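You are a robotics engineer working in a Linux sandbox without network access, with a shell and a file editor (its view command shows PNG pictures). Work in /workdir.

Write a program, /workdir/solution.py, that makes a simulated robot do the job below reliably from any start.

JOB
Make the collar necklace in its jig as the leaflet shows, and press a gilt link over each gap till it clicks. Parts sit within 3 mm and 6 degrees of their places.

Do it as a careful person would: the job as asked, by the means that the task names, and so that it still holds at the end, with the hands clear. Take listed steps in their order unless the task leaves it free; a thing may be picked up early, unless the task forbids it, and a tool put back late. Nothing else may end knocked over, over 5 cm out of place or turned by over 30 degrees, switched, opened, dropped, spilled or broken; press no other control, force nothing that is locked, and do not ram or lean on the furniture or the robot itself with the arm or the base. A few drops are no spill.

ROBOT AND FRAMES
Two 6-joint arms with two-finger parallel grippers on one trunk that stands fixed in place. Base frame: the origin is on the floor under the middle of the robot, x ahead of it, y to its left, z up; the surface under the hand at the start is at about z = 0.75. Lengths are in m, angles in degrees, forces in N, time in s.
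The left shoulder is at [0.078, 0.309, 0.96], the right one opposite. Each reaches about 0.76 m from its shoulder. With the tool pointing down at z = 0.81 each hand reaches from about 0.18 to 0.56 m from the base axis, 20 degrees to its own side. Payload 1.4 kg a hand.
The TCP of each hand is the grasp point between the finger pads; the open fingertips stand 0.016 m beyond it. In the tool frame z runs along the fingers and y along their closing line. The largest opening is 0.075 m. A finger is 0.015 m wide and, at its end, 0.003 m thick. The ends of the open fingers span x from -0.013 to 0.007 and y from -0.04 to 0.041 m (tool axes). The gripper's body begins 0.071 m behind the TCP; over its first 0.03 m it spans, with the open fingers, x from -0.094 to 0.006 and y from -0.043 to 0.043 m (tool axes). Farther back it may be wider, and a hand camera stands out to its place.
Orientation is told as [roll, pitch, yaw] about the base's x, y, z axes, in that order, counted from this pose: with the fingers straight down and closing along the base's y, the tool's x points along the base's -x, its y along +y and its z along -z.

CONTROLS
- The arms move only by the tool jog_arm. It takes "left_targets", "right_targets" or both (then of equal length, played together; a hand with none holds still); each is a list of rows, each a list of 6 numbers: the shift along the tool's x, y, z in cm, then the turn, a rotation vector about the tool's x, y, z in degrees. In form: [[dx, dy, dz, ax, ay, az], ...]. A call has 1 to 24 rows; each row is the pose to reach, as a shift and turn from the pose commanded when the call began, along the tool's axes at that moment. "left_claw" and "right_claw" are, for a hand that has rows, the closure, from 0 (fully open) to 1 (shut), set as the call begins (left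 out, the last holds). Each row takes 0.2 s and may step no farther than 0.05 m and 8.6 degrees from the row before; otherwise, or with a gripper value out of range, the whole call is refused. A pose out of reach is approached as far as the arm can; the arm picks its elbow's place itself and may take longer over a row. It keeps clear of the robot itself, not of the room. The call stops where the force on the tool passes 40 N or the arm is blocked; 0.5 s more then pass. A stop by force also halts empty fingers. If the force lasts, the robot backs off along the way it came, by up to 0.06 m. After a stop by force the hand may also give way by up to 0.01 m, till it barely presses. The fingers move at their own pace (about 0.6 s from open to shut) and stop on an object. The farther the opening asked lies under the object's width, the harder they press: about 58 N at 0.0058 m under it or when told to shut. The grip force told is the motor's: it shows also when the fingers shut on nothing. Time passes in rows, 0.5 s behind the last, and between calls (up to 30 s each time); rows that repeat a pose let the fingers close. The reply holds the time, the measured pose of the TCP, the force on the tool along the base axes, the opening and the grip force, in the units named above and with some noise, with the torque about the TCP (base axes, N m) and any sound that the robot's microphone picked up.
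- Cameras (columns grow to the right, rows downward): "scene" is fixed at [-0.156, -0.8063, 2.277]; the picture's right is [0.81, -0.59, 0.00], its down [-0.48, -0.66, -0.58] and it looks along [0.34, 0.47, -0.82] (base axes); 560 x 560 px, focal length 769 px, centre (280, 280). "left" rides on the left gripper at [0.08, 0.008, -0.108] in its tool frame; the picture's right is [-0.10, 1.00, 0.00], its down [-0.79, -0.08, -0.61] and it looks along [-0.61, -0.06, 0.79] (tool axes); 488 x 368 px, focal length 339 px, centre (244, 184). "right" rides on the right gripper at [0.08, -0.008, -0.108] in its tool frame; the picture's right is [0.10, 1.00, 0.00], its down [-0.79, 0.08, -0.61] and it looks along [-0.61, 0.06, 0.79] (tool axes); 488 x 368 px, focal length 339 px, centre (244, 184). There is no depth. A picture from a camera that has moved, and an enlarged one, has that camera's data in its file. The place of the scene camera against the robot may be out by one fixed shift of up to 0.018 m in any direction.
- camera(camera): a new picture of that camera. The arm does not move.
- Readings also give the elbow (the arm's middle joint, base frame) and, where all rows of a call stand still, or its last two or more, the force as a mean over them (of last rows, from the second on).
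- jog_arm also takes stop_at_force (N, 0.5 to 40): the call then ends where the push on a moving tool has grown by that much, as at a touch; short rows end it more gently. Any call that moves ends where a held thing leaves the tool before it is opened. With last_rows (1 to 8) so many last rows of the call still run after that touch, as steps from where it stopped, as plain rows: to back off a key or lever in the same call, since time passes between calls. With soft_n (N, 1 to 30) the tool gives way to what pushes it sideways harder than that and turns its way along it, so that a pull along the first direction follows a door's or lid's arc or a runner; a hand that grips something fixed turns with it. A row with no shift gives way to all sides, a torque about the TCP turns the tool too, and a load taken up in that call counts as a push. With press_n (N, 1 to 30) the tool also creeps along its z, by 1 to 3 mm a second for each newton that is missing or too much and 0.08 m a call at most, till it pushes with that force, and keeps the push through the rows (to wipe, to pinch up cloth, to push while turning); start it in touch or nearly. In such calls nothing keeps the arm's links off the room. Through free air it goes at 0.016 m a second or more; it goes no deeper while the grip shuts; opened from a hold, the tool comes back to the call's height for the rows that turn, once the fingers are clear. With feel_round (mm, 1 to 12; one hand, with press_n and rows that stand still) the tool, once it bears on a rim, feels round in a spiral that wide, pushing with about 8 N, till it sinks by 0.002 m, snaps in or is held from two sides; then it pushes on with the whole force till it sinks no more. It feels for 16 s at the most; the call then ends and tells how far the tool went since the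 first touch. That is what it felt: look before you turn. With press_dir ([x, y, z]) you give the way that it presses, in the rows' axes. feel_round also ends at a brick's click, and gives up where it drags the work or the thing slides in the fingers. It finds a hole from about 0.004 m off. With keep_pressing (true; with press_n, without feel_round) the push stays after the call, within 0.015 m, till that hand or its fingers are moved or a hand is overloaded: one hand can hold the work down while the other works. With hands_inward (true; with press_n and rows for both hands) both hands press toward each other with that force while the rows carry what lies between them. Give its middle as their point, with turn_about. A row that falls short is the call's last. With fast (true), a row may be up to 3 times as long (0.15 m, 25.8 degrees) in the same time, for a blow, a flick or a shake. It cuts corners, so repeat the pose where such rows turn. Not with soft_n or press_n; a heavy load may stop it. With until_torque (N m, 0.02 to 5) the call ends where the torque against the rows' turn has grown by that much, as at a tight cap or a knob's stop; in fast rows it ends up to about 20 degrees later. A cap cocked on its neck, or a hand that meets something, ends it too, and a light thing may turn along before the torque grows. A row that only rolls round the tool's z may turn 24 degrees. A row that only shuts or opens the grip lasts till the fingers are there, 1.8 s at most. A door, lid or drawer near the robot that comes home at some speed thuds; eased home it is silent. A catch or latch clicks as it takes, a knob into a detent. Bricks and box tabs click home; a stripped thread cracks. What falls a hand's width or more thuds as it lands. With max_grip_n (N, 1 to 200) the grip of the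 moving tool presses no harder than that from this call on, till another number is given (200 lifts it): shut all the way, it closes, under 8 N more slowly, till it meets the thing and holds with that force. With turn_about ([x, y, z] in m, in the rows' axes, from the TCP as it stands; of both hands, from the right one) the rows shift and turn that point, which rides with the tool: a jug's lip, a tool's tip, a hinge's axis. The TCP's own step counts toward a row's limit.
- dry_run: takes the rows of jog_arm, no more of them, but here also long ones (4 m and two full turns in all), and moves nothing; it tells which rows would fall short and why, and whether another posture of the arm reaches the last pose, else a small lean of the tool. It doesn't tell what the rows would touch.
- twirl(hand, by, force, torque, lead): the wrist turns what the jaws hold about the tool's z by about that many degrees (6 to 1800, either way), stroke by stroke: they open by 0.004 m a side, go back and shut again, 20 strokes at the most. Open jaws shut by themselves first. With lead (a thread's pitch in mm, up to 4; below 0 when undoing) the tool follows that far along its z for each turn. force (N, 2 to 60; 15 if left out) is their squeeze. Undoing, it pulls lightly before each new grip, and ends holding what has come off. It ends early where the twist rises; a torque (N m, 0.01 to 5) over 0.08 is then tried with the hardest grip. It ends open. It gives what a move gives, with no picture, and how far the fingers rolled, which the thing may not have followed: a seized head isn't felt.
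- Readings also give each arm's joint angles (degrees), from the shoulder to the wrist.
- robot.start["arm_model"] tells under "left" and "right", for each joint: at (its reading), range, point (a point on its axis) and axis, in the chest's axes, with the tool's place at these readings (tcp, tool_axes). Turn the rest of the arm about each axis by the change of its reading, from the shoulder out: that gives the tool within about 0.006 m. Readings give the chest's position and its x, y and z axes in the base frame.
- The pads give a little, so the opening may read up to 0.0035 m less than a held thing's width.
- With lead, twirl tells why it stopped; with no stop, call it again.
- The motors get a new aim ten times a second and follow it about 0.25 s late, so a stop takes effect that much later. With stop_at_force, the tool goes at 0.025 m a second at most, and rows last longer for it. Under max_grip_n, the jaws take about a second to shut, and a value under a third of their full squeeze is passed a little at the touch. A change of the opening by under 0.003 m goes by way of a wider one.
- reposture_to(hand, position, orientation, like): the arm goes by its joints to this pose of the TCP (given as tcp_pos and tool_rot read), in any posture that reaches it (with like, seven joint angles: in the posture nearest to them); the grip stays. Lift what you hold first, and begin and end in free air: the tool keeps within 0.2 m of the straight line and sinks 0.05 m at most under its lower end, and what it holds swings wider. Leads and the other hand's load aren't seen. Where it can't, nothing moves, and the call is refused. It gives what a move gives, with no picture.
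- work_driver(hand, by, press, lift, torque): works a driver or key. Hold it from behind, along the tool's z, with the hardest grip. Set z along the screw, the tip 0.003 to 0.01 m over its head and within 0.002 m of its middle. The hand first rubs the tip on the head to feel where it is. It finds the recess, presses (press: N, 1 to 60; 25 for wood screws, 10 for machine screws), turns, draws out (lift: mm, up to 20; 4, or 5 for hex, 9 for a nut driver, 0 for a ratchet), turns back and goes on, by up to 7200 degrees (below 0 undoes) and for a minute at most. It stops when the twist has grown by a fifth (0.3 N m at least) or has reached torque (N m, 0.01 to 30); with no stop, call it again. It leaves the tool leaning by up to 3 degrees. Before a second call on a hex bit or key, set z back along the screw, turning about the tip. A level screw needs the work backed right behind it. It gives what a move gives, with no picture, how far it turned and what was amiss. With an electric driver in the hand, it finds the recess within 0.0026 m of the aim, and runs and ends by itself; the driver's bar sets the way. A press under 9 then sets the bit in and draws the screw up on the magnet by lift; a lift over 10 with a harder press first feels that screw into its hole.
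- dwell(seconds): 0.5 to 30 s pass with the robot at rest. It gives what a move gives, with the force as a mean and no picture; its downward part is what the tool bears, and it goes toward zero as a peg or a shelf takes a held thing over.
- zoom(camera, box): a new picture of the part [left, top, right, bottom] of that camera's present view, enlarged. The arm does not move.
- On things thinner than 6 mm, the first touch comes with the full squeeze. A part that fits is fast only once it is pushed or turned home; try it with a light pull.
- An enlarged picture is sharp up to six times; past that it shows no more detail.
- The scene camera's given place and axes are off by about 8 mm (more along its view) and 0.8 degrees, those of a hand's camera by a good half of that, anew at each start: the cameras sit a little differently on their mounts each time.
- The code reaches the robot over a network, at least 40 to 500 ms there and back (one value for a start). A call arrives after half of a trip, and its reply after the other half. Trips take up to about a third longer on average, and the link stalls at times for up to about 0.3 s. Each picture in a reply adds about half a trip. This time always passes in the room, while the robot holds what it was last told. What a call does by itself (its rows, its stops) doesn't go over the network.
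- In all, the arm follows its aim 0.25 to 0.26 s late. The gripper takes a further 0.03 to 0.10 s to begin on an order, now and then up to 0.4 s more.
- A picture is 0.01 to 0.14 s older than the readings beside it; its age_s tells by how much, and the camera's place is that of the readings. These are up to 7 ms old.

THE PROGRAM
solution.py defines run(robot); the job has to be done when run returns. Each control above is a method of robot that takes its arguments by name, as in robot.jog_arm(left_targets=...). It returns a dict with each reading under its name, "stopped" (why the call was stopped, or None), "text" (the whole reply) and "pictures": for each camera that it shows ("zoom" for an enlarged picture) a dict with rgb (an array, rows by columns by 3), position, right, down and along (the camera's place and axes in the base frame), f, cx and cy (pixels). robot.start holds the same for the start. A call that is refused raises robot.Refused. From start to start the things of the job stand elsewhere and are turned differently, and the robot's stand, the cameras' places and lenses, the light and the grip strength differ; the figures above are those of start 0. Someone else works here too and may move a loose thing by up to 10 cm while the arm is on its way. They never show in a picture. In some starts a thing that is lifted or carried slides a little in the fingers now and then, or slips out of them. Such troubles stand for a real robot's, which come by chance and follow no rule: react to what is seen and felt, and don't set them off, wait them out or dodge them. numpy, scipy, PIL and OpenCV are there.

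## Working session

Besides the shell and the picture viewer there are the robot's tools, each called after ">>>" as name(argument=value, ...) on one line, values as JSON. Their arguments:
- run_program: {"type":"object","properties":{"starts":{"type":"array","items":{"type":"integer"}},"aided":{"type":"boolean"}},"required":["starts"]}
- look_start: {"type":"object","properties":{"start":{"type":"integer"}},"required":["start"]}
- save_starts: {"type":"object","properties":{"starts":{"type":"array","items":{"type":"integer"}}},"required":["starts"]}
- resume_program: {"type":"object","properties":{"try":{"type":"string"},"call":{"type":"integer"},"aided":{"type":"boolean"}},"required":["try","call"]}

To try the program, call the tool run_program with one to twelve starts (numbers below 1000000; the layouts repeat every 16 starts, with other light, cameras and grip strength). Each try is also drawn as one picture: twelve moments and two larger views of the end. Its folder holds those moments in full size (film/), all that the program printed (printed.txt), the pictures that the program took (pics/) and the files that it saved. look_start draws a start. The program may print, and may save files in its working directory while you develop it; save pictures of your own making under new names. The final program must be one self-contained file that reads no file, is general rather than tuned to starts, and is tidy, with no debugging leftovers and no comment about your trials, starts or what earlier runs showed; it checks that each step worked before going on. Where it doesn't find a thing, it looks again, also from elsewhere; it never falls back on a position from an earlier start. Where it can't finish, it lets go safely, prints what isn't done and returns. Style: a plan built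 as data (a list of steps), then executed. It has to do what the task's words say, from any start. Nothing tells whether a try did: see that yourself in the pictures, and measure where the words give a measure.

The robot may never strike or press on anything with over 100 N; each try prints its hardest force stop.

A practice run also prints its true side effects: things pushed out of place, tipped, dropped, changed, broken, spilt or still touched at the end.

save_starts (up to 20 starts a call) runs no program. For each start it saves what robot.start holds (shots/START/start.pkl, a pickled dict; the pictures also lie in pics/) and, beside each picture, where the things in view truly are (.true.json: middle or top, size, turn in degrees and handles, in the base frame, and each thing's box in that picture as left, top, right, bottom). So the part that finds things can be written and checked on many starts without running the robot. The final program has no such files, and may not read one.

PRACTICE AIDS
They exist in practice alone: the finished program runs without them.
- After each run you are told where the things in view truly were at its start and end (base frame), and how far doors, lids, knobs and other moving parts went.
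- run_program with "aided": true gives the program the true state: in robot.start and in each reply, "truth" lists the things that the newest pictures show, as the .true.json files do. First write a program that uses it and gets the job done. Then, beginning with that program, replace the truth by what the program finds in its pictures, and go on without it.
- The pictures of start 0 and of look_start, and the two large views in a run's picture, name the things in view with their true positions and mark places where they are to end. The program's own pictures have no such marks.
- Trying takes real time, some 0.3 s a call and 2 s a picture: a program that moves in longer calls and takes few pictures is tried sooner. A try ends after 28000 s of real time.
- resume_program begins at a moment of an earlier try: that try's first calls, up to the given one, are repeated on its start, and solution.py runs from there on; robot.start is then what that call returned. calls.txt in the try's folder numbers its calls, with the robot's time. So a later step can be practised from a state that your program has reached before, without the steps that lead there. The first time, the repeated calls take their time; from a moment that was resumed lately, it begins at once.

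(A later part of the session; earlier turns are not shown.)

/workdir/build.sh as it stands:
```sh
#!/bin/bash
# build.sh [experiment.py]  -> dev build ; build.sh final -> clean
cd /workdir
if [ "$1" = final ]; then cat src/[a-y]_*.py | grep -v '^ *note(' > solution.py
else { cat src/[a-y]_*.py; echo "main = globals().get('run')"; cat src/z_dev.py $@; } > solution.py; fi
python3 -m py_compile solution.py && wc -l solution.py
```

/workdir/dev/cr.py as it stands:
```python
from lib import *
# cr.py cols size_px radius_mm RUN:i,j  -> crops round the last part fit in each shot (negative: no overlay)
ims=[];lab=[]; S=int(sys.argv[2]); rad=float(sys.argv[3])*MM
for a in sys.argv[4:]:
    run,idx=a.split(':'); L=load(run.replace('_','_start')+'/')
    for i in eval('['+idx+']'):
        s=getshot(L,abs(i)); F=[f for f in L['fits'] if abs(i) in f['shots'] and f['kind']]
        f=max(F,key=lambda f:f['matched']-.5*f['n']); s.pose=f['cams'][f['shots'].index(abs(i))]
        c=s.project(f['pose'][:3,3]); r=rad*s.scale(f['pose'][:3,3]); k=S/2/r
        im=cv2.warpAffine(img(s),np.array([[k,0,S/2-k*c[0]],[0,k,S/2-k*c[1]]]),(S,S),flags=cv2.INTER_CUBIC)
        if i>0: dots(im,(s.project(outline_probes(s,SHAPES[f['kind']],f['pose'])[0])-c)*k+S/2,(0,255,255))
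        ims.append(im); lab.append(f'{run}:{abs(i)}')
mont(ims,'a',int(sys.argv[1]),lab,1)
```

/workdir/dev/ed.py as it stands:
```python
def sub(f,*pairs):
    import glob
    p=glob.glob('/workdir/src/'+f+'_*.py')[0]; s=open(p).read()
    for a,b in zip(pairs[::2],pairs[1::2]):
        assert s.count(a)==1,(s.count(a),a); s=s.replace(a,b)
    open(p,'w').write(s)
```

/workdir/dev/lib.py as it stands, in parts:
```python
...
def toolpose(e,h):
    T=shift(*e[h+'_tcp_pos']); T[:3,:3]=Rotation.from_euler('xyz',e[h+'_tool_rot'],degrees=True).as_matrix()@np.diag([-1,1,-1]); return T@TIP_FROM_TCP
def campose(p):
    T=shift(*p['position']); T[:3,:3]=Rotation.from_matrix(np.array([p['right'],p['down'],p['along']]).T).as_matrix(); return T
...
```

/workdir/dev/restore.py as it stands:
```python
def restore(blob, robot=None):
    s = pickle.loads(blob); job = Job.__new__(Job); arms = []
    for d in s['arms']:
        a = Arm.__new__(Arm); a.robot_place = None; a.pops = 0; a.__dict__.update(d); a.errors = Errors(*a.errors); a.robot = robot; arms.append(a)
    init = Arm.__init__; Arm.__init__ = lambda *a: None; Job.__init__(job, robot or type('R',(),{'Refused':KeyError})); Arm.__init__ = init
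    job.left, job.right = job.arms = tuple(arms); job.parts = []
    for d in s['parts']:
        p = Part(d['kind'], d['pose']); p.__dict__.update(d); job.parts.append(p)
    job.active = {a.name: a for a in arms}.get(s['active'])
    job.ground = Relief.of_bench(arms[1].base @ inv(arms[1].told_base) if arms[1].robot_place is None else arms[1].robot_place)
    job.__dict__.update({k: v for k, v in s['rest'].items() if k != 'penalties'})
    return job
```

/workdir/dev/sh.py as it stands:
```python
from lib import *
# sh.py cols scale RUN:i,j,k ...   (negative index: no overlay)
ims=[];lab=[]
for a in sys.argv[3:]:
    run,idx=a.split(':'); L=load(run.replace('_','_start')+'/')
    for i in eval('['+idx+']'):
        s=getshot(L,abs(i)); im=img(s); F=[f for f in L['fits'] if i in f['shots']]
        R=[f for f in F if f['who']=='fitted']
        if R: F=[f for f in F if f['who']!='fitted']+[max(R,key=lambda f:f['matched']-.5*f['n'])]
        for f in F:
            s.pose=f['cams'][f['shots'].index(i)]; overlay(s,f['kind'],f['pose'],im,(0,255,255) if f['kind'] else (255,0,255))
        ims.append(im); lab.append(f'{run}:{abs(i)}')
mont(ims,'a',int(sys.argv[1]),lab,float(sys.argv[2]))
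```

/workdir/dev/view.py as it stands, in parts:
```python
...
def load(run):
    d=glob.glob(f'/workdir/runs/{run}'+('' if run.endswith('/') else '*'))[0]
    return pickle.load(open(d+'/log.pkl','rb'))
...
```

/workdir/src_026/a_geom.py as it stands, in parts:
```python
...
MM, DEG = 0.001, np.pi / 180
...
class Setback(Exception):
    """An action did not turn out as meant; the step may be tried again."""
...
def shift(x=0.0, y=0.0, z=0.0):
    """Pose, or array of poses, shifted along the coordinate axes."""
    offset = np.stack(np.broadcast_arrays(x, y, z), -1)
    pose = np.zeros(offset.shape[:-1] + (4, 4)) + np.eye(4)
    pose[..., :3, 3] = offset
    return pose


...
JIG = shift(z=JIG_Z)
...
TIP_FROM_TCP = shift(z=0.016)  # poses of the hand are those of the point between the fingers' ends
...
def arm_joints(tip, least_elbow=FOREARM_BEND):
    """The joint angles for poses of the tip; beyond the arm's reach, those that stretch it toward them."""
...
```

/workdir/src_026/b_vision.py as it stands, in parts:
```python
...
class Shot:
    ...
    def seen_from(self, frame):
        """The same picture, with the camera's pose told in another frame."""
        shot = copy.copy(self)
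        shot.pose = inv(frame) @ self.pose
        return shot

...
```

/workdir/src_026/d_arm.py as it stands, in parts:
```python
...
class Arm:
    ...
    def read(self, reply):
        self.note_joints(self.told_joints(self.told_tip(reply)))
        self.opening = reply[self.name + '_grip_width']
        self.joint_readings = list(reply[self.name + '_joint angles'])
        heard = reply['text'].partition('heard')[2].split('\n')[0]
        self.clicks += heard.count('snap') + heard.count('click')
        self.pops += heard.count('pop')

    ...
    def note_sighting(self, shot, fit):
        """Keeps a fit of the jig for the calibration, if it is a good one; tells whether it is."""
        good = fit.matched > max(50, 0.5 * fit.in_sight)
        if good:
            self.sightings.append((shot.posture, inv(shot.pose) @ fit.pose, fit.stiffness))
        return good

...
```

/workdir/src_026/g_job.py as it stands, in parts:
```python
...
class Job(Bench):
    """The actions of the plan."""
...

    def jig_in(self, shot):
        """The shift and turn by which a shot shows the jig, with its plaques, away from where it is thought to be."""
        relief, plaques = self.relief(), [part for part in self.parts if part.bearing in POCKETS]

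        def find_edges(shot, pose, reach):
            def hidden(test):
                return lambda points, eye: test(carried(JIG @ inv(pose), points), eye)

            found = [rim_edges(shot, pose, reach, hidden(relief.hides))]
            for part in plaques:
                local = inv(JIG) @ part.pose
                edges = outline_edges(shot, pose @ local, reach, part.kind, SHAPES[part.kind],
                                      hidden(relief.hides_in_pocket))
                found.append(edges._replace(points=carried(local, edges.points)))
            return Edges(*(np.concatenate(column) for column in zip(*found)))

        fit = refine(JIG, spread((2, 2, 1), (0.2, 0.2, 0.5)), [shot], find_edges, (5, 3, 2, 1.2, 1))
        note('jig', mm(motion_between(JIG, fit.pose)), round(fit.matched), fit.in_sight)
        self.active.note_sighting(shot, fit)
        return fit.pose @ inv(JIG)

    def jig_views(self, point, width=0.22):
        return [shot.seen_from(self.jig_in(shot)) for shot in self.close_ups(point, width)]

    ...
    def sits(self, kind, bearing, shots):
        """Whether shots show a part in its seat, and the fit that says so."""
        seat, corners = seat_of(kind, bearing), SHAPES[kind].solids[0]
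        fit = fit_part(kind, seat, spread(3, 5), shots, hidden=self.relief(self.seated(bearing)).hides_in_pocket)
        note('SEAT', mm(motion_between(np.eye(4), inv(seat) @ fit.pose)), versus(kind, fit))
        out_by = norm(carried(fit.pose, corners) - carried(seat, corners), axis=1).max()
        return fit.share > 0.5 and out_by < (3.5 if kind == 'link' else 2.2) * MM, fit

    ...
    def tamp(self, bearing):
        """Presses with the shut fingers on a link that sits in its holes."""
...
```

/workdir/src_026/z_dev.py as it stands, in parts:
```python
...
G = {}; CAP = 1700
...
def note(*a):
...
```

View /workdir/pics/a.png

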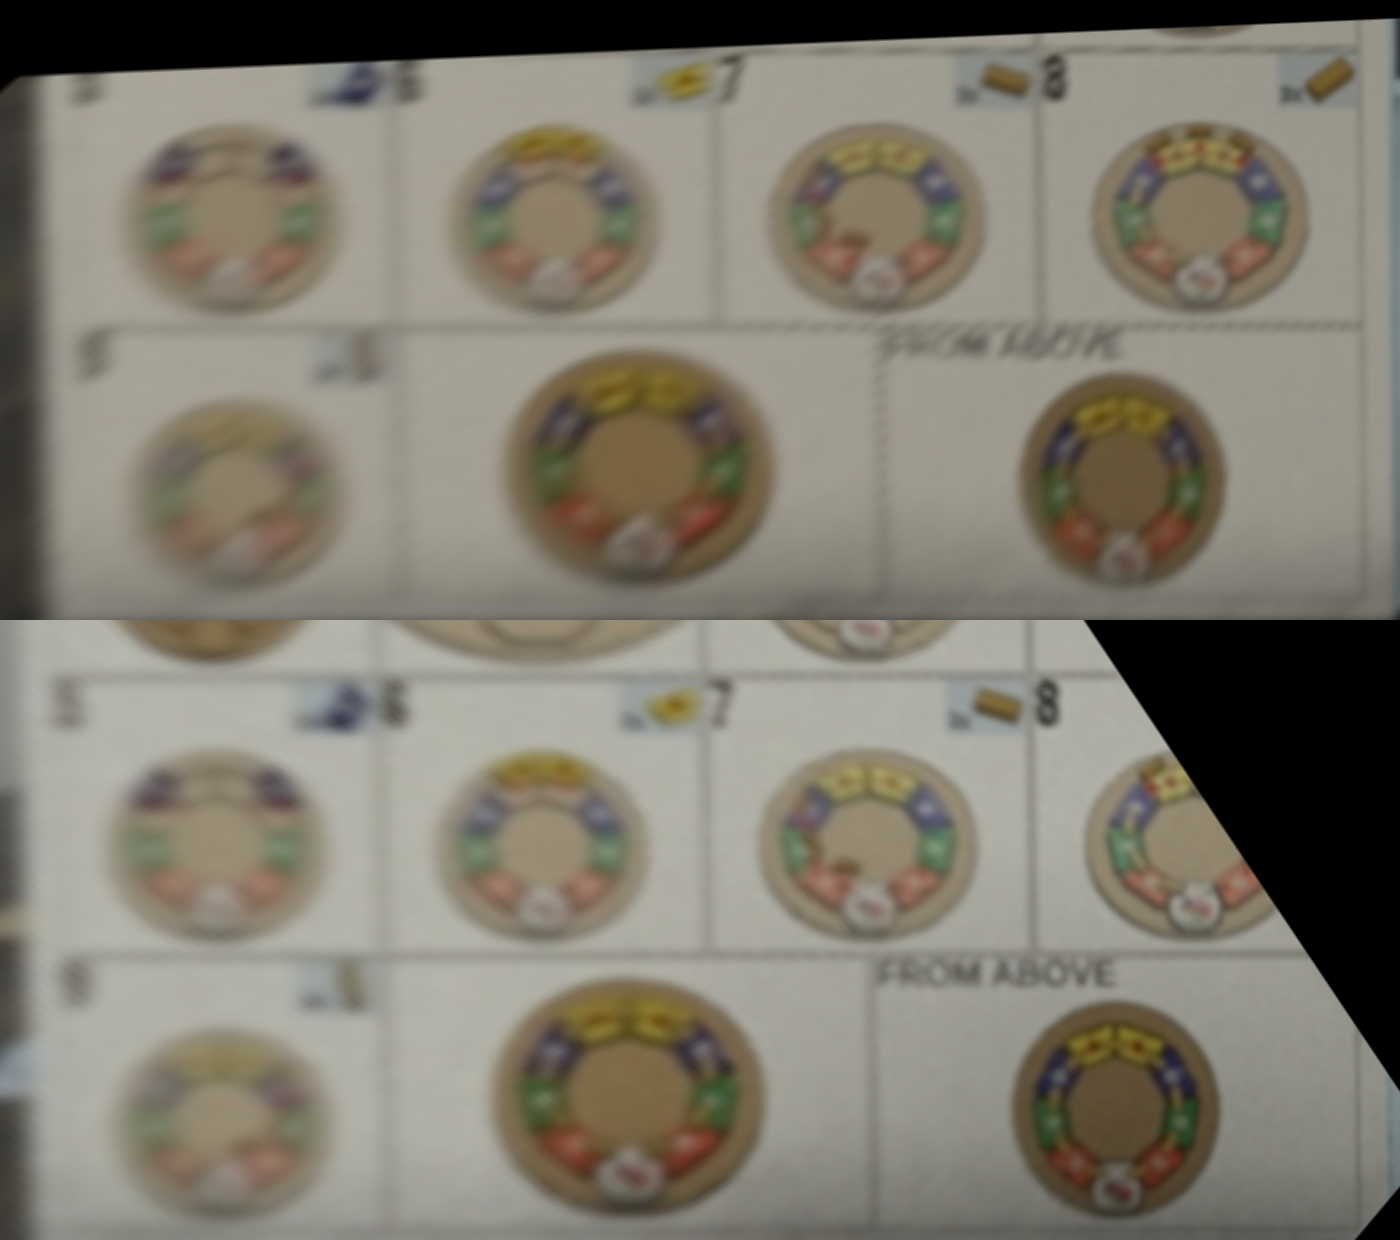

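```bash
cd /workdir/dev; python3 sh.py 2 1.4 026_149:137,138; sed -n 160,174p ../runs/026_start149/notes.txt | cut -c1-220; cat > t72.py <<'E'
from lib import *
L=load('026_start149/')
for i in range(438,447):
    n,k,r=L['calls'][i]; print(i,n,r['clock'],r['left_tcp_pos'],r['right_tcp_pos'],r['stopped'],[len(v) for a,v in k.items() if 'targets' in a])
print({k:v for k,v in L['shots'][138][0].items() if k!='rgb'})
import re,os
sh=[]
for r in sorted(glob.glob('/workdir/runs/02[016]_start*')):
    t=open(r+'/notes.txt').read().split('\n')
    for a,b in zip(t,t[1:]):
        if ' hold ' in a and ' jig ' in b:
            m,n=map(int,b.split()[-2:]); sh.append((round(m/n,2),m,n,os.path.basename(r),b[:60]))
sh.sort(); print(len(sh)); [print(s) for s in sh[:14]]
E
python3 t72.py
```

```text
[415/131] at grasp [ 0.1 0.2 0.3 0.1 0. -0.1]
[416/131] gripped 33.2 [ 0.3 0.1 0.1 0. -0.1 -0.2]
[418/132] hold [-0. -0.1 0.2 0. -0.3 0.5] share 0.99/103 at [-50.8 222.5 793.3] tilt 1 err [-1.8 -0.5 0.3] yaw 0.2 truetilt 0
[420/133] hold [-0. -0. 0.1 0.2 -0.1 0.3] share 0.97/104 at [-134.9 111. 793.6] tilt 0 err [-0.9 0. -0.4] yaw -0.0 truetilt 0
[429/135] examine yellow [-135. 110. 763.] share 1.00/303 at [-134.4 110.2 763.9] tilt 0 err [-0.4 0.2 0.9] yaw 0.2 truetilt 0
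[429/135] MOVE yellow -20 from [-134. 110. 764.] up 1.00 cost 3.1 right g33 w34+14 p-30>-30 final
[433/136] hover [ 0.6 0.8 -0.2 0.2 0. -0.1] share 0.98/149 at [-133.7 111. 763.7] tilt 0 err [0.3 1. 0.7] yaw 0.1 truetilt 0
[436/136] at grasp [-0.3 0.2 0.4 0.1 0. -0.1]
[437/136] gripped 33.2 [ 0. 0.3 0.5 -0. -0. -0. ]
[439/137] hold [ 0.5 -0. 0.9 -0. -0.5 0. ] share 0.94/108 at [-134.7 110.3 791.6] tilt 1 err [ 0.3 1.3 -0.4] yaw 0.1 truetilt 0
[442/138] hold [ 0.4 0.1 1. -0.2 -0.5 -0.1] share 0.88/106 at [ 68.7 -31.4 797. ] tilt 5 err [ -2.3 -1.4 -12. ] yaw 0.4 truetilt 6
[442/138] jig [ 1.1 -4.1 -2.3 -0.1 0. -0.3] 46 282
[445/138] over [ 0.4 0.3 -0.4 -0.1 0. 0.2]
[446/138] down [ 1. 0.6 4.1 0.2 -0.3 -0. ]
[447/138] push [-1.6 0.9 3.6 0.3 0.3 0.2]Traceback (most recent call last):
  File "/workdir/dev/t72.py", line 4, in <module>
    n,k,r=L['calls'][i]; print(i,n,r['clock'],r['left_tcp_pos'],r['right_tcp_pos'],r['stopped'],[len(v) for a,v in k.items() if 'targets' in a])
                                   ~^^^^^^^^^
KeyError: 'clock'
```

View /workdir/pics/a.png

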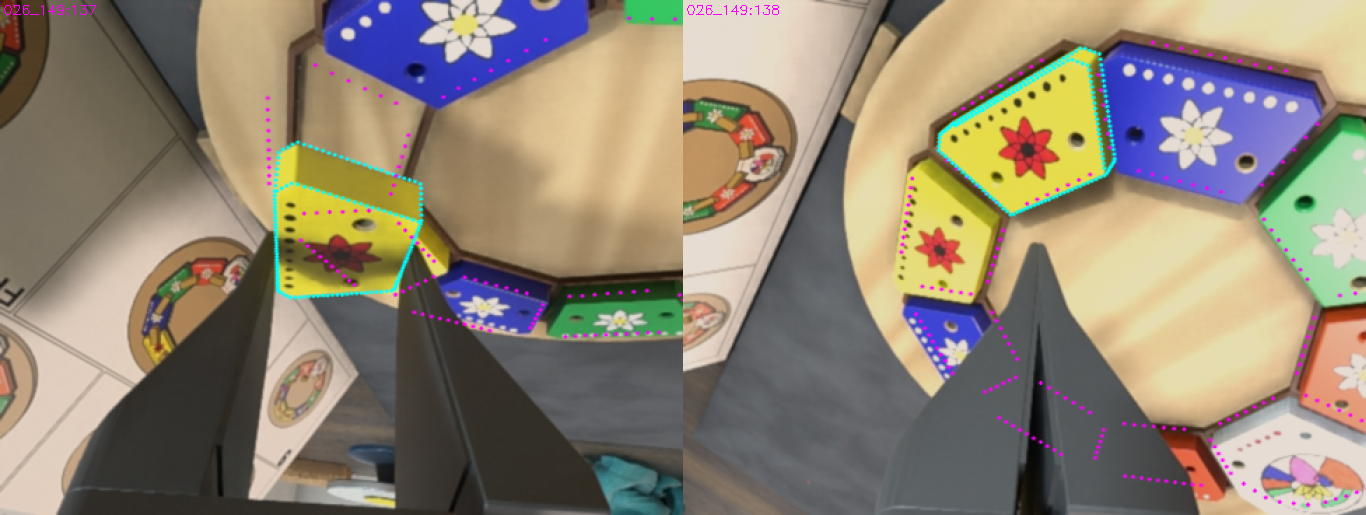

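```bash
cd /workdir/dev; cat > t72.py <<'E'
from lib import *
L=load('026_start149/')
for i in range(437,447):
    n,k,r=L['calls'][i]; print(i,n,r.get('clock'),r.get('right_tcp_pos'),r.get('right_tool_rot'),r.get('right_joint angles'),r['stopped'],[len(v) for a,v in k.items() if 'targets' in a], r['text'][:200] if n!='jog_arm' else '')
print({k:v for k,v in L['shots'][137][0].items() if k!='rgb'})
import re,os
sh=[]
for r in sorted(glob.glob('/workdir/runs/02[016]_start*')):
    t=open(r+'/notes.txt').read().split('\n')
    for a,b in zip(t,t[1:]):
        if ' hold ' in a and ' jig ' in b:
            m,n=map(int,b.split()[-2:]); sh.append((round(m/n,2),m,n,os.path.basename(r),b[:60],a[a.find('err'):][:30]))
sh.sort(); print(len(sh)); [print(s) for s in sh[:14]]
E
python3 t72.py
```

```text
437 jog_arm 774.1 [0.3839, 0.0971, 0.8095] [1.5, -28.0, 90.3] [47.4, 49.9, 0.0, 73.1, 36.7, 70.2, -39.7] None [4] 
438 zoom None None None None None [] 2.20 times; it has an f, cx and cy of its own
439 jog_arm 777.1 [0.5833, -0.0335, 0.8286] [-5.4, -27.4, 74.0] [25.3, 71.8, 0.0, 27.0, 58.4, 73.6, -44.0] None [11] 
440 jog_arm 778.1 [0.5813, -0.0402, 0.8171] [-3.9, -26.0, 73.2] [24.8, 74.4, 0.0, 23.9, 60.8, 73.6, -44.5] None [2] 
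441 zoom None None None None None [] 1.22 times; it has an f, cx and cy of its own
442 jog_arm 779.9 [0.5853, -0.0404, 0.8037] [-4.6, -26.8, 72.8] [24.6, 72.9, 0.0, 30.3, 54.9, 73.7, -43.9] None [4] 
443 jog_arm 780.9 [0.5873, -0.041, 0.7955] [-5.0, -26.9, 73.1] [24.5, 73.1, 0.0, 31.8, 52.8, 73.7, -44.2] None [2] 
444 jog_arm 781.9 [0.5894, -0.0414, 0.7958] [-5.3, -27.0, 73.3] [24.4, 73.5, 0.0, 31.0, 53.0, 73.8, -44.4] None [2] 
445 jog_arm 783.3 [0.5896, -0.0405, 0.7952] [-5.6, -27.3, 73.3] [24.4, 72.8, 0.0, 32.6, 51.7, 73.8, -44.1] None [4] 
446 jog_arm 785.5 [0.5826, -0.0372, 0.7948] [-4.9, -27.3, 73.4] [24.9, 70.9, 0.0, 36.4, 50.2, 73.4, -44.0] None [8] 
{'position': array([ 0.55, -0.15,  0.88]), 'right': array([-0.97,  0.23, -0.1 ]), 'down': array([0.02, 0.46, 0.89]), 'along': array([ 0.25,  0.86, -0.45]), 'f': 414.8, 'cx': 240.9, 'cy': 225.0, 'age_s': 0.019}
391
(0.16, 46, 282, '026_start149', '[442/138] jig [ 1.1 -4.1 -2.3 -0.1 0. -0.3] 46 282', 'err [ -2.3 -1.4 -12. ] yaw 0.4')
(0.62, 395, 632, '021_start43', '[859/222] jig [-0.2 0.6 -0.5 -0. 0.2 0.3] 395 632', 'err [-35.6 37.4 30.5] yaw -40.')
(0.7, 426, 612, '026_start112', '[748/196] jig [-0.4 0.5 -1.1 -0.1 0. -0. ] 426 612', 'err [-0.7 -0.8 -1.3] yaw -0.1 ')
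(0.75, 453, 604, '026_start44', '[642/176] jig [-0.5 0.6 -1.5 0. 0. -0.1] 453 604', 'err [-0.9 0.9 -1.6] yaw 1.2 tr')
(0.76, 460, 608, '026_start141', '[752/205] jig [-0.7 -0.3 1.1 -0.1 -0. -0.1] 460 608', 'err [-1.1 -1.1 0.6] yaw -0.0 t')
(0.77, 172, 223, '020_start9', '[447/140] jig [-0. -0.8 0.1 -0. -0.1 -0.3] 172 223', 'err [ 0.2 -1.1 -0.2] yaw -0.3 ')
(0.77, 226, 293, '026_start149', '[560/166] jig [ 0.5 0.6 -0.7 0.2 0. -0.1] 226 293', 'err [83.3 47.5 29. ] yaw -80.0')
(0.78, 80, 103, '026_start111', '[208/88] jig [-0.7 0.8 0.1 -0. 0.1 0.1] 80 103', 'err [-1.4 -0.7 -1.6] yaw 0.1 t')
(0.78, 219, 280, '026_start149', '[585/170] jig [-0.5 0.3 -0.2 0.2 -0.1 0. ] 219 280', 'err [-0.2 0.8 -1.6] yaw -0.0 t')
(0.78, 652, 835, '026_start111', '[454/151] jig [ 0.1 -0.6 -0. -0.2 -0. -0.5] 652 835', 'err [ 0.9 -1. -0.8] yaw 0.1 tr')
(0.78, 712, 915, '026_start149', '[540/163] jig [-0.2 -0. 0.1 -0.1 -0.2 -0.2] 712 915', 'err [32.5 40.7 28.1] yaw -39.9')
(0.79, 149, 189, '026_start105', '[476/146] jig [-0.9 -0.6 -1. -0.1 0. -0.2] 149 189', 'err [-1. -0.4 -1.3] yaw 0.4 tr')
(0.79, 506, 642, '020_start8', '[711/194] jig [ 0.9 1. 0.3 0.2 -0.1 0.1] 506 642', 'err [ 0.7 0.8 -0.5] yaw 0.0 tr')
(0.79, 576, 726, '026_start149', '[710/194] jig [ 1.7 0.6 0.6 -0.1 0.3 -0.1] 576 726', 'err [ 1.1 0. -0.4] yaw 0.7 tru')
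```

```bash
cd /workdir/dev; cat restore.py; cat > t73.py <<'E'
from lib import *
L=load('026_start149/')
tb=shift(.06,-.3,.96)
for i in (439,440,442,443):
    n,k,r=L['calls'][i]; print(i,np.array(k['right_targets'])[-3:]); print('  joints',arm_joints(inv(tb)@toolpose(r,'right'))/DEG, r['right_joint angles'], r['right_wrist_force'], r['right_elbow']); print([ (t['centre']) for t in r.get('truth') or [] if t['centre'][2]>.785])
print(L['calls'][440][2]['text'][:900])
print([ (t['centre']) for t in L['calls'][441][2].get('truth') or [] if t['centre'][2]>.78])
np.set_printoptions(precision=4)
p=L['shots'][137][0]; s=L['start']; mount=inv(toolpose(s,'right'))@campose(s['pictures']['right'])
T=campose(p)@inv(mount); print((T@inv(TIP_FROM_TCP))[:3,3], arm_joints(inv(tb)@T)/DEG)
E
python3 t73.py
```

```text
def restore(blob, robot=None):
    s = pickle.loads(blob); job = Job.__new__(Job); arms = []
    for d in s['arms']:
        a = Arm.__new__(Arm); a.robot_place = None; a.pops = 0; a.__dict__.update(d); a.errors = Errors(*a.errors); a.robot = robot; arms.append(a)
    init = Arm.__init__; Arm.__init__ = lambda *a: None; Job.__init__(job, robot or type('R',(),{'Refused':KeyError})); Arm.__init__ = init
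    job.left, job.right = job.arms = tuple(arms); job.parts = []
    for d in s['parts']:
        p = Part(d['kind'], d['pose']); p.__dict__.update(d); job.parts.append(p)
    job.active = {a.name: a for a in arms}.get(s['active'])
    job.ground = Relief.of_bench(arms[1].base @ inv(arms[1].told_base) if arms[1].robot_place is None else arms[1].robot_place)
    job.__dict__.update({k: v for k, v in s['rest'].items() if k != 'penalties'})
    return job
439 [[ 10.5  -19.05  -7.65  13.99   1.35  14.17]
 [ 11.44 -19.54  -7.73  14.25   1.7   14.94]
 [ 11.44 -19.54  -7.73  14.25   1.7   14.94]]
  joints [ 25.27  71.68  27.3   58.14 -16.4  -44.07] [25.3, 71.8, 0.0, 27.0, 58.4, 73.6, -44.0] [5.9, 4.2, 0.7] [0.305, -0.1841, 1.042]
[[0.592, -0.019, 0.833]]
440 [[ 0.23 -0.13  0.04 -0.2   0.16 -0.03]
 [ 0.51 -0.31  0.12 -0.18  0.25  0.14]]
  joints [ 24.79  74.41  23.97  60.79 -16.38 -44.48] [24.8, 74.4, 0.0, 23.9, 60.8, 73.6, -44.5] [-1.9, -0.4, -0.6] [0.3089, -0.1849, 1.031]
[[0.582, -0.031, 0.809]]
442 [[ 0.82 -0.01  1.22 -0.    0.46  0.55]
 [ 1.   -0.2   1.65  0.46  0.15  0.55]
 [ 1.16 -0.38  2.08  0.9  -0.19  0.54]]
  joints [ 24.58  72.8   30.52  54.7  -16.36 -43.92] [24.6, 72.9, 0.0, 30.3, 54.9, 73.7, -43.9] [-2.6, -0.8, 0.8] [0.308, -0.187, 1.038]
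[[0.579, -0.034, 0.788]]
443 [[ 0.24  0.24  0.11 -0.63  0.54 -0.1 ]
 [ 0.51  0.11  0.55 -0.4   0.52 -0.2 ]]
  joints [ 24.48  73.07  31.89  52.8  -16.29 -44.2 ] [24.5, 73.1, 0.0, 31.8, 52.8, 73.7, -44.2] [-0.9, 0.6, 1.3] [0.308, -0.1871, 1.0368]
[]
clock: 778.1
left_tcp_pos: [0.1643, 0.4804, 0.9933]
left_tool_rot: [0.3, -3.8, 59.6]
left_wrist_force: [0.2, -1.0, -1.2]
left_wrist_torque: [0.04, -0.02, -0.02]
left_grip_width: 0.0
left_grasp_force: 10.4
left_joint angles: [-59.7, -7.8, 0.0, 108.3, 75.6, 90.3, -0.1]
left_elbow: [0.0519, 0.2858, 1.2219]
right_tcp_pos: [0.5813, -0.0402, 0.8171]
right_tool_rot: [-3.9, -26.0, 73.2]
right_wrist_force: [-1.9, -0.4, -0.6]
right_wrist_torque: [0.03, 0.01, -0.01]
right_grip_width: 0.033
right_grasp_force: 26.4
right_joint angles: [24.8, 74.4, 0.0, 23.9, 60.8, 73.6, -44.5]
right_elbow: [0.3089, -0.1849, 1.031]
right joints allow a turn about the tool's z of: [0.0, -70.0]
chest position: [-0.0, 0.0001, 0.9601]
chest axes: [[1.0, 0.0, 0.0], [0.0, 1.0, 0.0], [0.0, 0.0, 1.0]]
[[0.582, -0.03, 0.809]]
[ 0.5802 -0.0407  0.814 ] [ 24.7833  74.9022  23.589   61.1208 -16.3741 -44.4467]
```

```bash
cd /workdir/dev; cat > t74.py <<'E'
from lib import *
import re,os
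sh=[];el=[]
for r in sorted(glob.glob('/workdir/runs/02[0126]_start*')):
    t=open(r+'/notes.txt').read().split('\n')
    for a,b in zip(t,t[1:]):
        if ' hold ' not in a and '] jig ' in b:
            m,n=map(int,b.split()[-2:]); sh.append((round(m/max(n,1),2),m,n,os.path.basename(r),b[:60]))
    L=load(os.path.basename(r)+'/')
    for i,(n,k,rep) in enumerate(L['calls']):
        for h in ('left','right'):
            if h+'_targets' in k and rep[h+'_joint angles'][3]<31: el.append((rep[h+'_joint angles'][3],os.path.basename(r),i,h))
sh.sort(); print(len(sh)); [print(s) for s in sh[:10]]
el.sort(); print(len(el)); print(el[:30])
E
python3 t74.py; grep -h "^.\{0,12\}right \[" ../runs/026_start149/notes.txt; cat x_slip.py
```

```text
510
(0.42, 36, 85, '026_start111', '[196/85] jig [ 0.2 -1.1 -0.3 -0. 0. -0.2] 36 85')
(0.45, 38, 84, '026_start149', '[196/85] jig [-0.9 0.5 -0.2 -0. 0. -0.1] 38 84')
(0.47, 33, 70, '020_start9', '[229/92] jig [ 1. -0.4 -0.1 0. 0. -0. ] 33 70')
(0.47, 33, 70, '026_start105', '[243/98] jig [ 0.9 -0.9 0.1 0. 0. 0. ] 33 70')
(0.49, 37, 75, '026_start112', '[188/80] jig [ 0.8 0. -0.5 -0. -0. -0.2] 37 75')
(0.49, 37, 76, '022_start46', '[178/76] jig [-1.1 -0.7 -0.7 -0.1 0. -0.2] 37 76')
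(0.5, 41, 82, '021_start38', '[224/90] jig [ 0.2 0.3 -0. -0. -0. 0. ] 41 82')
(0.51, 38, 74, '026_start141', '[223/92] jig [ 0.4 -1.2 0.3 -0. 0. 0.1] 38 74')
(0.51, 39, 76, '021_start39', '[213/92] jig [-1. 0. -0.5 -0.1 0. -0.2] 39 76')
(0.51, 41, 80, '026_start126', '[179/78] jig [ 0.1 -1.1 -0.4 -0.1 -0. -0.4] 41 80')
28
[(23.9, '026_start149', 440, 'right'), (24.6, '021_start38', 383, 'left'), (27.0, '026_start149', 439, 'right'), (27.5, '026_start44', 353, 'left'), (27.9, '026_start126', 429, 'left'), (28.6, '021_start38', 378, 'left'), (28.6, '022_start46', 484, 'left'), (28.9, '021_start38', 375, 'left'), (28.9, '021_start43', 760, 'right'), (29.3, '020_start8', 37, 'right'), (29.3, '026_start149', 40, 'right'), (29.4, '020_start8', 209, 'left'), (29.7, '021_start35', 46, 'right'), (29.8, '021_start38', 377, 'left'), (30.0, '020_start8', 204, 'left'), (30.0, '021_start38', 379, 'left'), (30.0, '021_start39', 4, 'left'), (30.3, '021_start35', 51, 'right'), (30.3, '026_start149', 442, 'right'), (30.4, '021_start35', 49, 'right'), (30.5, '020_start21', 31, 'left'), (30.5, '021_start35', 53, 'right'), (30.6, '020_start20', 6, 'left'), (30.7, '020_start20', 23, 'left'), (30.7, '021_start35', 47, 'right'), (30.7, '026_start44', 65, 'right'), (30.8, '026_start149', 449, 'right'), (30.9, '020_start20', 7, 'left')]
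[70/30] right [-523.5 -2.5 2. -0.7 -0.1 0. ] [ 0. -0.4 0.3 -3.3 -0.6 1.8] [1.7 1.4 2.3 0.4 0.4 0.1]
CAP = 2200
RNG = np.random.default_rng(5)
_sweep = Arm.sweep
def sweep(self, path, pace=1.0, opening=None):
    job = G['job']
    if job.held and jigpos()[0] > .38 and RNG.random() < 0.22:
        k = int(RNG.uniform(.15, .95) * len(path)); was = self.opening
        _sweep(self, path[:k], pace)
        note('INJECT', job.held.kind, (self.tip[:3, 3] / MM).round())
        self.play([path[k], path[k + 1], path[k + 1]], was + .012)
        self.set_jaws(0.0 if RNG.random() < .6 else was - .003)
        raise Setback('stopped (injected)')
    _sweep(self, path, pace, opening)
Arm.sweep = sweep
```

```bash
cd /workdir/dev; cat > e1.py <<'E'
from ed import sub
sub('g','''    def jig_in(self, shot):
''','''    def jig_in(self, shot, least_share=0.35):
''','''        self.active.note_sighting(shot, fit)
        return fit.pose @ inv(JIG)
''','''        if fit.share < least_share:
            raise Setback('the jig is not seen where it should be')
        self.active.note_sighting(shot, fit)
        return fit.pose @ inv(JIG)
''','shot.seen_from(self.jig_in(shot)) for','shot.seen_from(self.jig_in(shot, 0)) for')
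E
python3 e1.py; cat > x_tamp.py <<'E'
_press = Job.press_home
_join = Job.join
def join(self, kind, bearing):
    G['skip'] = bearing in (160, 80, 0, -40, -120)
    _join(self, kind, bearing)
def press_home(self, clicks):
    if self.held and G['skip']:
        note('INJECT no press'); return True
    return _press(self, clicks)
def secure(self):
    for gap in (160, 120, 80, 40, 0, -40, -80, -120, -160):
        try: self.tamp(gap)
        except Setback as e: note('TAMPFAIL', gap, e)
    shots = self.jig_views(JIG[:3, 3], 0.26)
    for part in self.parts: note('FINAL', part.kind, part.bearing, self.sits(part.kind, part.bearing, shots)[0])
Job.join, Job.press_home, Job.secure = join, press_home, secure
E
cd ..; ./build.sh dev/x_tamp.py
```

```text
1893 solution.py
```

>>> run_program(starts=[11,12,50], aided=true)

```text
start 11: the program ran to its end; ended at 1844 s after 949 calls; force stops 0; side effects: none; picture: runs/027_start11/film.png
truly, at the start (base frame, m): centre plaque middle [0.347, -0.136, 0.763], turned 164.0 degrees; painted plaque middle [0.389, 0.417, 0.763], turned 82.0 degrees; painted plaque middle [0.597, 0.24, 0.763], turned 90.0 degrees; painted plaque middle [0.337, 0.127, 0.763], turned -54.0 degrees; painted plaque middle [0.385, 0.318, 0.763], turned 70.0 degrees; painted plaque middle [0.566, 0.414, 0.763], turned 26.0 degrees; painted plaque middle [0.49, 0.334, 0.763], turned 33.0 degrees; painted plaque middle [0.339, 0.218, 0.763], turned 67.0 degrees; painted plaque middle [0.597, 0.34, 0.763], turned 90.0 degrees; gilt link middle [0.623, -0.223, 0.767], turned 14.0 degrees; gilt link middle [0.589, -0.295, 0.764], turned -46.0 degrees; gilt link middle [0.669, -0.182, 0.758], turned -3.0 degrees; gilt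 link middle [0.498, -0.304, 0.766], turned 80.0 degrees; gilt link middle [0.322, 0.045, 0.758], turned 111.0 degrees; gilt link middle [0.57, -0.351, 0.758], turned -131.0 degrees; gilt link middle [0.52, -0.106, 0.766], turned -91.0 degrees
truly, at the end (base frame, m): centre plaque middle [0.422, 0.051, 0.775], turned 90.0 degrees; painted plaque middle [0.452, 0.101, 0.775], turned 50.0 degrees; painted plaque middle [0.499, -0.027, 0.775], turned 170.0 degrees; painted plaque middle [0.552, -0.017, 0.775], turned -151.0 degrees; painted plaque middle [0.587, 0.024, 0.775], turned -110.0 degrees; painted plaque middle [0.587, 0.077, 0.775], turned -70.0 degrees; painted plaque middle [0.553, 0.119, 0.775], turned -30.0 degrees; painted plaque middle [0.499, 0.128, 0.775], turned 10.0 degrees; painted plaque middle [0.452, 0.0, 0.775], turned 129.0 degrees; gilt link middle [0.57, 0.002, 0.783], turned 69.0 degrees; gilt link middle [0.526, -0.024, 0.783], turned -150.0 degrees; gilt link middle [0.571, 0.099, 0.783], turned 150.0 degrees; gilt link middle [0.475, 0.116, 0.783], turned 50.0 degrees; gilt link middle [0.442, 0.077, 0.783], turned 89.0 degrees; gilt link middle [0.474, -0.015, 0.783], turned 170.0 degrees; gilt link middle [0.526, 0.125, 0.783], turned -169.0 degrees
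Done: nine plaques lie in their pockets and nine links have clicked.

start 12: the program ran to its end; ended at 1782 s after 801 calls; force stops 0; side effects: none; picture: runs/027_start12/film.png
truly, at the start (base frame, m): centre plaque middle [0.316, -0.18, 0.763], turned 98.0 degrees; painted plaque middle [0.288, 0.377, 0.763], turned 117.0 degrees; painted plaque middle [0.547, 0.247, 0.763], turned -96.0 degrees; painted plaque middle [0.339, 0.261, 0.763], turned -145.0 degrees; painted plaque middle [0.474, 0.383, 0.763], turned -60.0 degrees; painted plaque middle [0.432, 0.305, 0.763], turned -34.0 degrees; painted plaque middle [0.4, 0.415, 0.763], turned -89.0 degrees; painted plaque middle [0.292, 0.112, 0.763], turned 75.0 degrees; painted plaque middle [0.544, 0.377, 0.763], turned -95.0 degrees; gilt link middle [0.613, -0.235, 0.756], turned -130.0 degrees; gilt link middle [0.542, -0.136, 0.769], turned 62.0 degrees; gilt link middle [0.53, -0.304, 0.766], turned -27.0 degrees; gilt link middle [0.274, -0.066, 0.758], turned -84.0 degrees; gilt link middle [0.394, -0.197, 0.766], turned 62.0 degrees; gilt link middle [0.459, -0.353, 0.758], turned 124.0 degrees; gilt link middle [0.37, -0.104, 0.766], turned 176.0 degrees
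truly, at the end (base frame, m): centre plaque middle [0.372, 0.051, 0.775], turned 90.0 degrees; painted plaque middle [0.402, 0.101, 0.775], turned 50.0 degrees; painted plaque middle [0.449, 0.129, 0.775], turned 10.0 degrees; painted plaque middle [0.501, -0.018, 0.775], turned -151.0 degrees; painted plaque middle [0.536, 0.024, 0.775], turned -110.0 degrees; painted plaque middle [0.536, 0.077, 0.775], turned -70.0 degrees; painted plaque middle [0.502, 0.119, 0.775], turned -30.0 degrees; painted plaque middle [0.449, -0.027, 0.775], turned 170.0 degrees; painted plaque middle [0.402, 0.0, 0.775], turned 129.0 degrees; gilt link middle [0.424, -0.015, 0.783], turned -11.0 degrees; gilt link middle [0.425, 0.116, 0.783], turned 50.0 degrees; gilt link middle [0.521, 0.099, 0.783], turned -30.0 degrees; gilt link middle [0.475, -0.024, 0.783], turned -151.0 degrees; gilt link middle [0.538, 0.05, 0.783], turned 110.0 degrees; gilt link middle [0.391, 0.025, 0.783], turned -51.0 degrees; gilt link middle [0.391, 0.077, 0.783], turned -91.0 degrees
Done: nine plaques lie in their pockets and nine links have clicked.

start 50: the program ran to its end; ended at 1392 s after 706 calls; force stops 0; side effects: plaque on the floor; picture: runs/027_start50/film.png
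truly, at the start (base frame, m): centre plaque middle [0.258, -0.36, 0.763], turned 1.0 degrees; painted plaque middle [0.447, 0.09, 0.763], turned 90.0 degrees; painted plaque middle [0.281, 0.178, 0.763], turned 157.0 degrees; painted plaque middle [0.392, 0.177, 0.763], turned -138.0 degrees; painted plaque middle [0.311, 0.09, 0.763], turned 90.0 degrees; painted plaque middle [0.394, 0.279, 0.762], turned -35.0 degrees; painted plaque middle [0.487, 0.247, 0.763], turned -112.0 degrees; gilt link middle [0.515, -0.355, 0.758], turned -46.0 degrees; gilt link middle [0.46, -0.459, 0.766], turned -75.0 degrees; gilt link middle [0.412, -0.367, 0.766], turned -90.0 degrees; gilt link middle [0.313, -0.499, 0.758], turned 124.0 degrees; gilt link middle [0.392, -0.454, 0.766], turned -162.0 degrees; gilt link middle [0.241, -0.424, 0.766], turned 41.0 degrees; gilt link middle [0.272, -0.273, 0.766], turned 10.0 degrees; gilt link middle [0.352, -0.284, 0.766], turned -110.0 degrees; necklace jig middle [0.361, -0.1, 0.765], turned -90.0 degrees
truly, at the end (base frame, m): centre plaque middle [0.271, -0.1, 0.775], turned 90.0 degrees; painted plaque middle [0.301, -0.151, 0.775], turned 130.0 degrees; painted plaque middle [0.348, -0.023, 0.775], turned 10.0 degrees; painted plaque middle [0.282, 0.178, 0.763], turned 157.0 degrees; painted plaque middle [0.392, 0.177, 0.763], turned -138.0 degrees; painted plaque middle [0.311, 0.09, 0.763], turned 90.0 degrees; painted plaque middle [0.394, 0.279, 0.762], turned -35.0 degrees; painted plaque middle [0.28, -0.322, 0.017], turned 24.0 degrees; painted plaque middle [0.301, -0.05, 0.775], turned 50.0 degrees; gilt link middle [0.515, -0.355, 0.758], turned -46.0 degrees; gilt link middle [0.46, -0.459, 0.766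], turned -75.0 degrees; gilt link middle [0.412, -0.367, 0.766], turned -90.0 degrees; gilt link middle [0.313, -0.499, 0.758], turned 124.0 degrees; gilt link middle [0.392, -0.454, 0.766], turned -162.0 degrees; gilt link middle [0.241, -0.424, 0.766], turned 41.0 degrees; gilt link middle [0.272, -0.273, 0.766], turned 10.0 degrees
lay green -100: the part is no longer where it was
lay green -100: the fingers did not close on the part as meant
lay green -100: no such part was found within reach
lay green -100: no such part was found within reach
lay green -100: no such part was found within reach
lay green -100: no such part was found within reach
lay green -100: no such part was found within reach
lay green -100: no such part was found within reach
Not done: lay green -100; lay blue 60; lay blue -60; lay yellow 20; lay yellow -20; inspect; survey; join link 160; join link 120; join link 80; join link 40; join link 0; join link -40; join link -80; join link -120; join link -160; secure
```

```bash
cd /workdir; grep -n "examine green" runs/027_start50/notes.txt | head -3| cut -c1-200; awk '/STEP lay green -100/{f=1} f' runs/027_start50/notes.txt | head -40 | cut -c1-220; grep " place " runs/027_start50/notes.txt
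```

```text
10:[98/43] examine green [ 82. 180. 768.] share 1.00/341 at [ 86.3 188.9 763. ] tilt 0 err [ 0.3 -1.1 0. ] yaw 0.0 truetilt 0
11:[103/45] examine green [-174. 8. 768.] share 0.94/339 at [-183. 25.4 761. ] tilt 20 err [-1. 0.4 0. ] yaw -0.1 truetilt 20
98:[294/104] examine green [-176. 28. 768.] share 0.57/268 at [-182.1 25.6 757.5] tilt 0 err [-0.1 0.6 -3.5] yaw 0.1 truetilt 20
[282/98] STEP lay green -100 cpu 65
[282/98] MOVE green -100 from [-183. 25. 761.] up 0.94 cost 9.6 right g357 w59+14 p20>30 via [ 0. 0. 778.] up 0.98
[285/99] hover [0.3 0. 0.8 0. 0.1 0.3] share 0.52/156 at [-182.7 25.4 761.8] tilt 20 err [-0.7 0.4 0.8] yaw 0.2 truetilt 20
[285/99] SETBACK lay green -100 the part is no longer where it was 
[290/102] spots green [[41, -175, 28]]
[294/104] examine green [-176. 28. 768.] share 0.57/268 at [-182.1 25.6 757.5] tilt 0 err [-0.1 0.6 -3.5] yaw 0.1 truetilt 20
[309/111] spots green [[58, -175, 8]]
[314/113] examine green [-176. 8. 768.] share 0.60/252 at [-182.5 25.6 756.3] tilt 0 err [-0.5 0.6 -4.7] yaw 0.1 truetilt 20
[314/113] MOVE green -100 from [-183. 26. 756.] up 1.00 cost 47.3 left g194 w34+8 p25>25 SKEW-45 via [ 0. 0. 775.] up 1.00
[319/114] hover [-0.3 -0.9 2.4 -0. -0. -1.2] share 0.72/105 at [-182.8 24.8 758.7] tilt 0 err [-0.8 -0.2 -2.3] yaw -1.1 truetilt 20
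[320/114] REPLY None ["left hand out of reach, approached as far as the arm can: row 3 (row 3: the arm would meet the robot's body; short by 0.005 m and 0.0 degrees)"] [-0.2, 0.3, 0.5]
[324/114] at grasp [-0.2 0.1 0.3 0. 0.2 -0. ]
[325/114] gripped 21.5 [-0.2 0.6 -0.5 0.1 0.1 -0. ]
[326/114] REPLY None ['heard: thud'] [-0.9, -0.3, 0.3]
[326/114] SETBACK lay green -100 the fingers did not close on the part as meant 
[333/117] spots green []
[348/124] spots green []
[364/131] spots green []
[379/138] spots green []
[395/145] spots green []
[395/145] SETBACK lay green -100 no such part was found within reach 
[410/152] spots green []
[426/159] spots green []
[441/166] spots green []
[457/173] spots green []
[457/173] SETBACK lay green -100 no such part was found within reach 
[472/180] spots green []
[488/187] spots green []
[503/194] spots green []
[519/201] spots green []
[519/201] SETBACK lay green -100 no such part was found within reach 
[534/208] spots green []
[550/215] spots green []
[565/222] spots green []
[581/229] spots green []
[581/229] SETBACK lay green -100 no such part was found within reach 
[596/236] spots green []
[612/243] spots green []
[627/250] spots green []
[643/257] spots green []
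[71/30] place [-359.9 99.5 0. 0. 0. 0.1]
```

View /workdir/runs/027_start50/film.png

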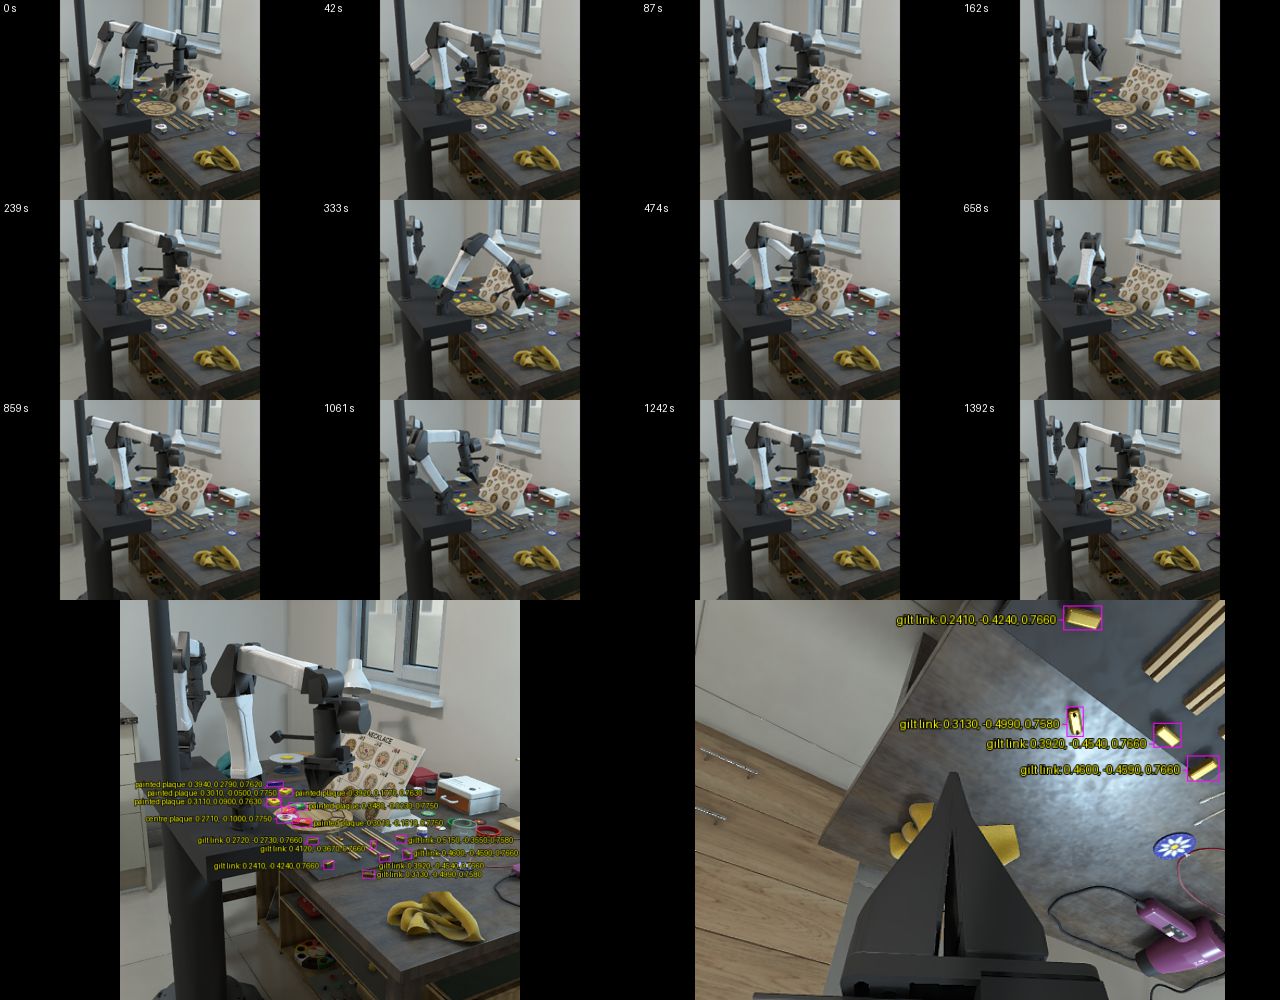

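```bash
cd /workdir/dev; python3 cr.py 4 380 50 027_50:43,44,98,-98,102,103,111,112,113,-102,-103,-44
```

```text
(no output)
```

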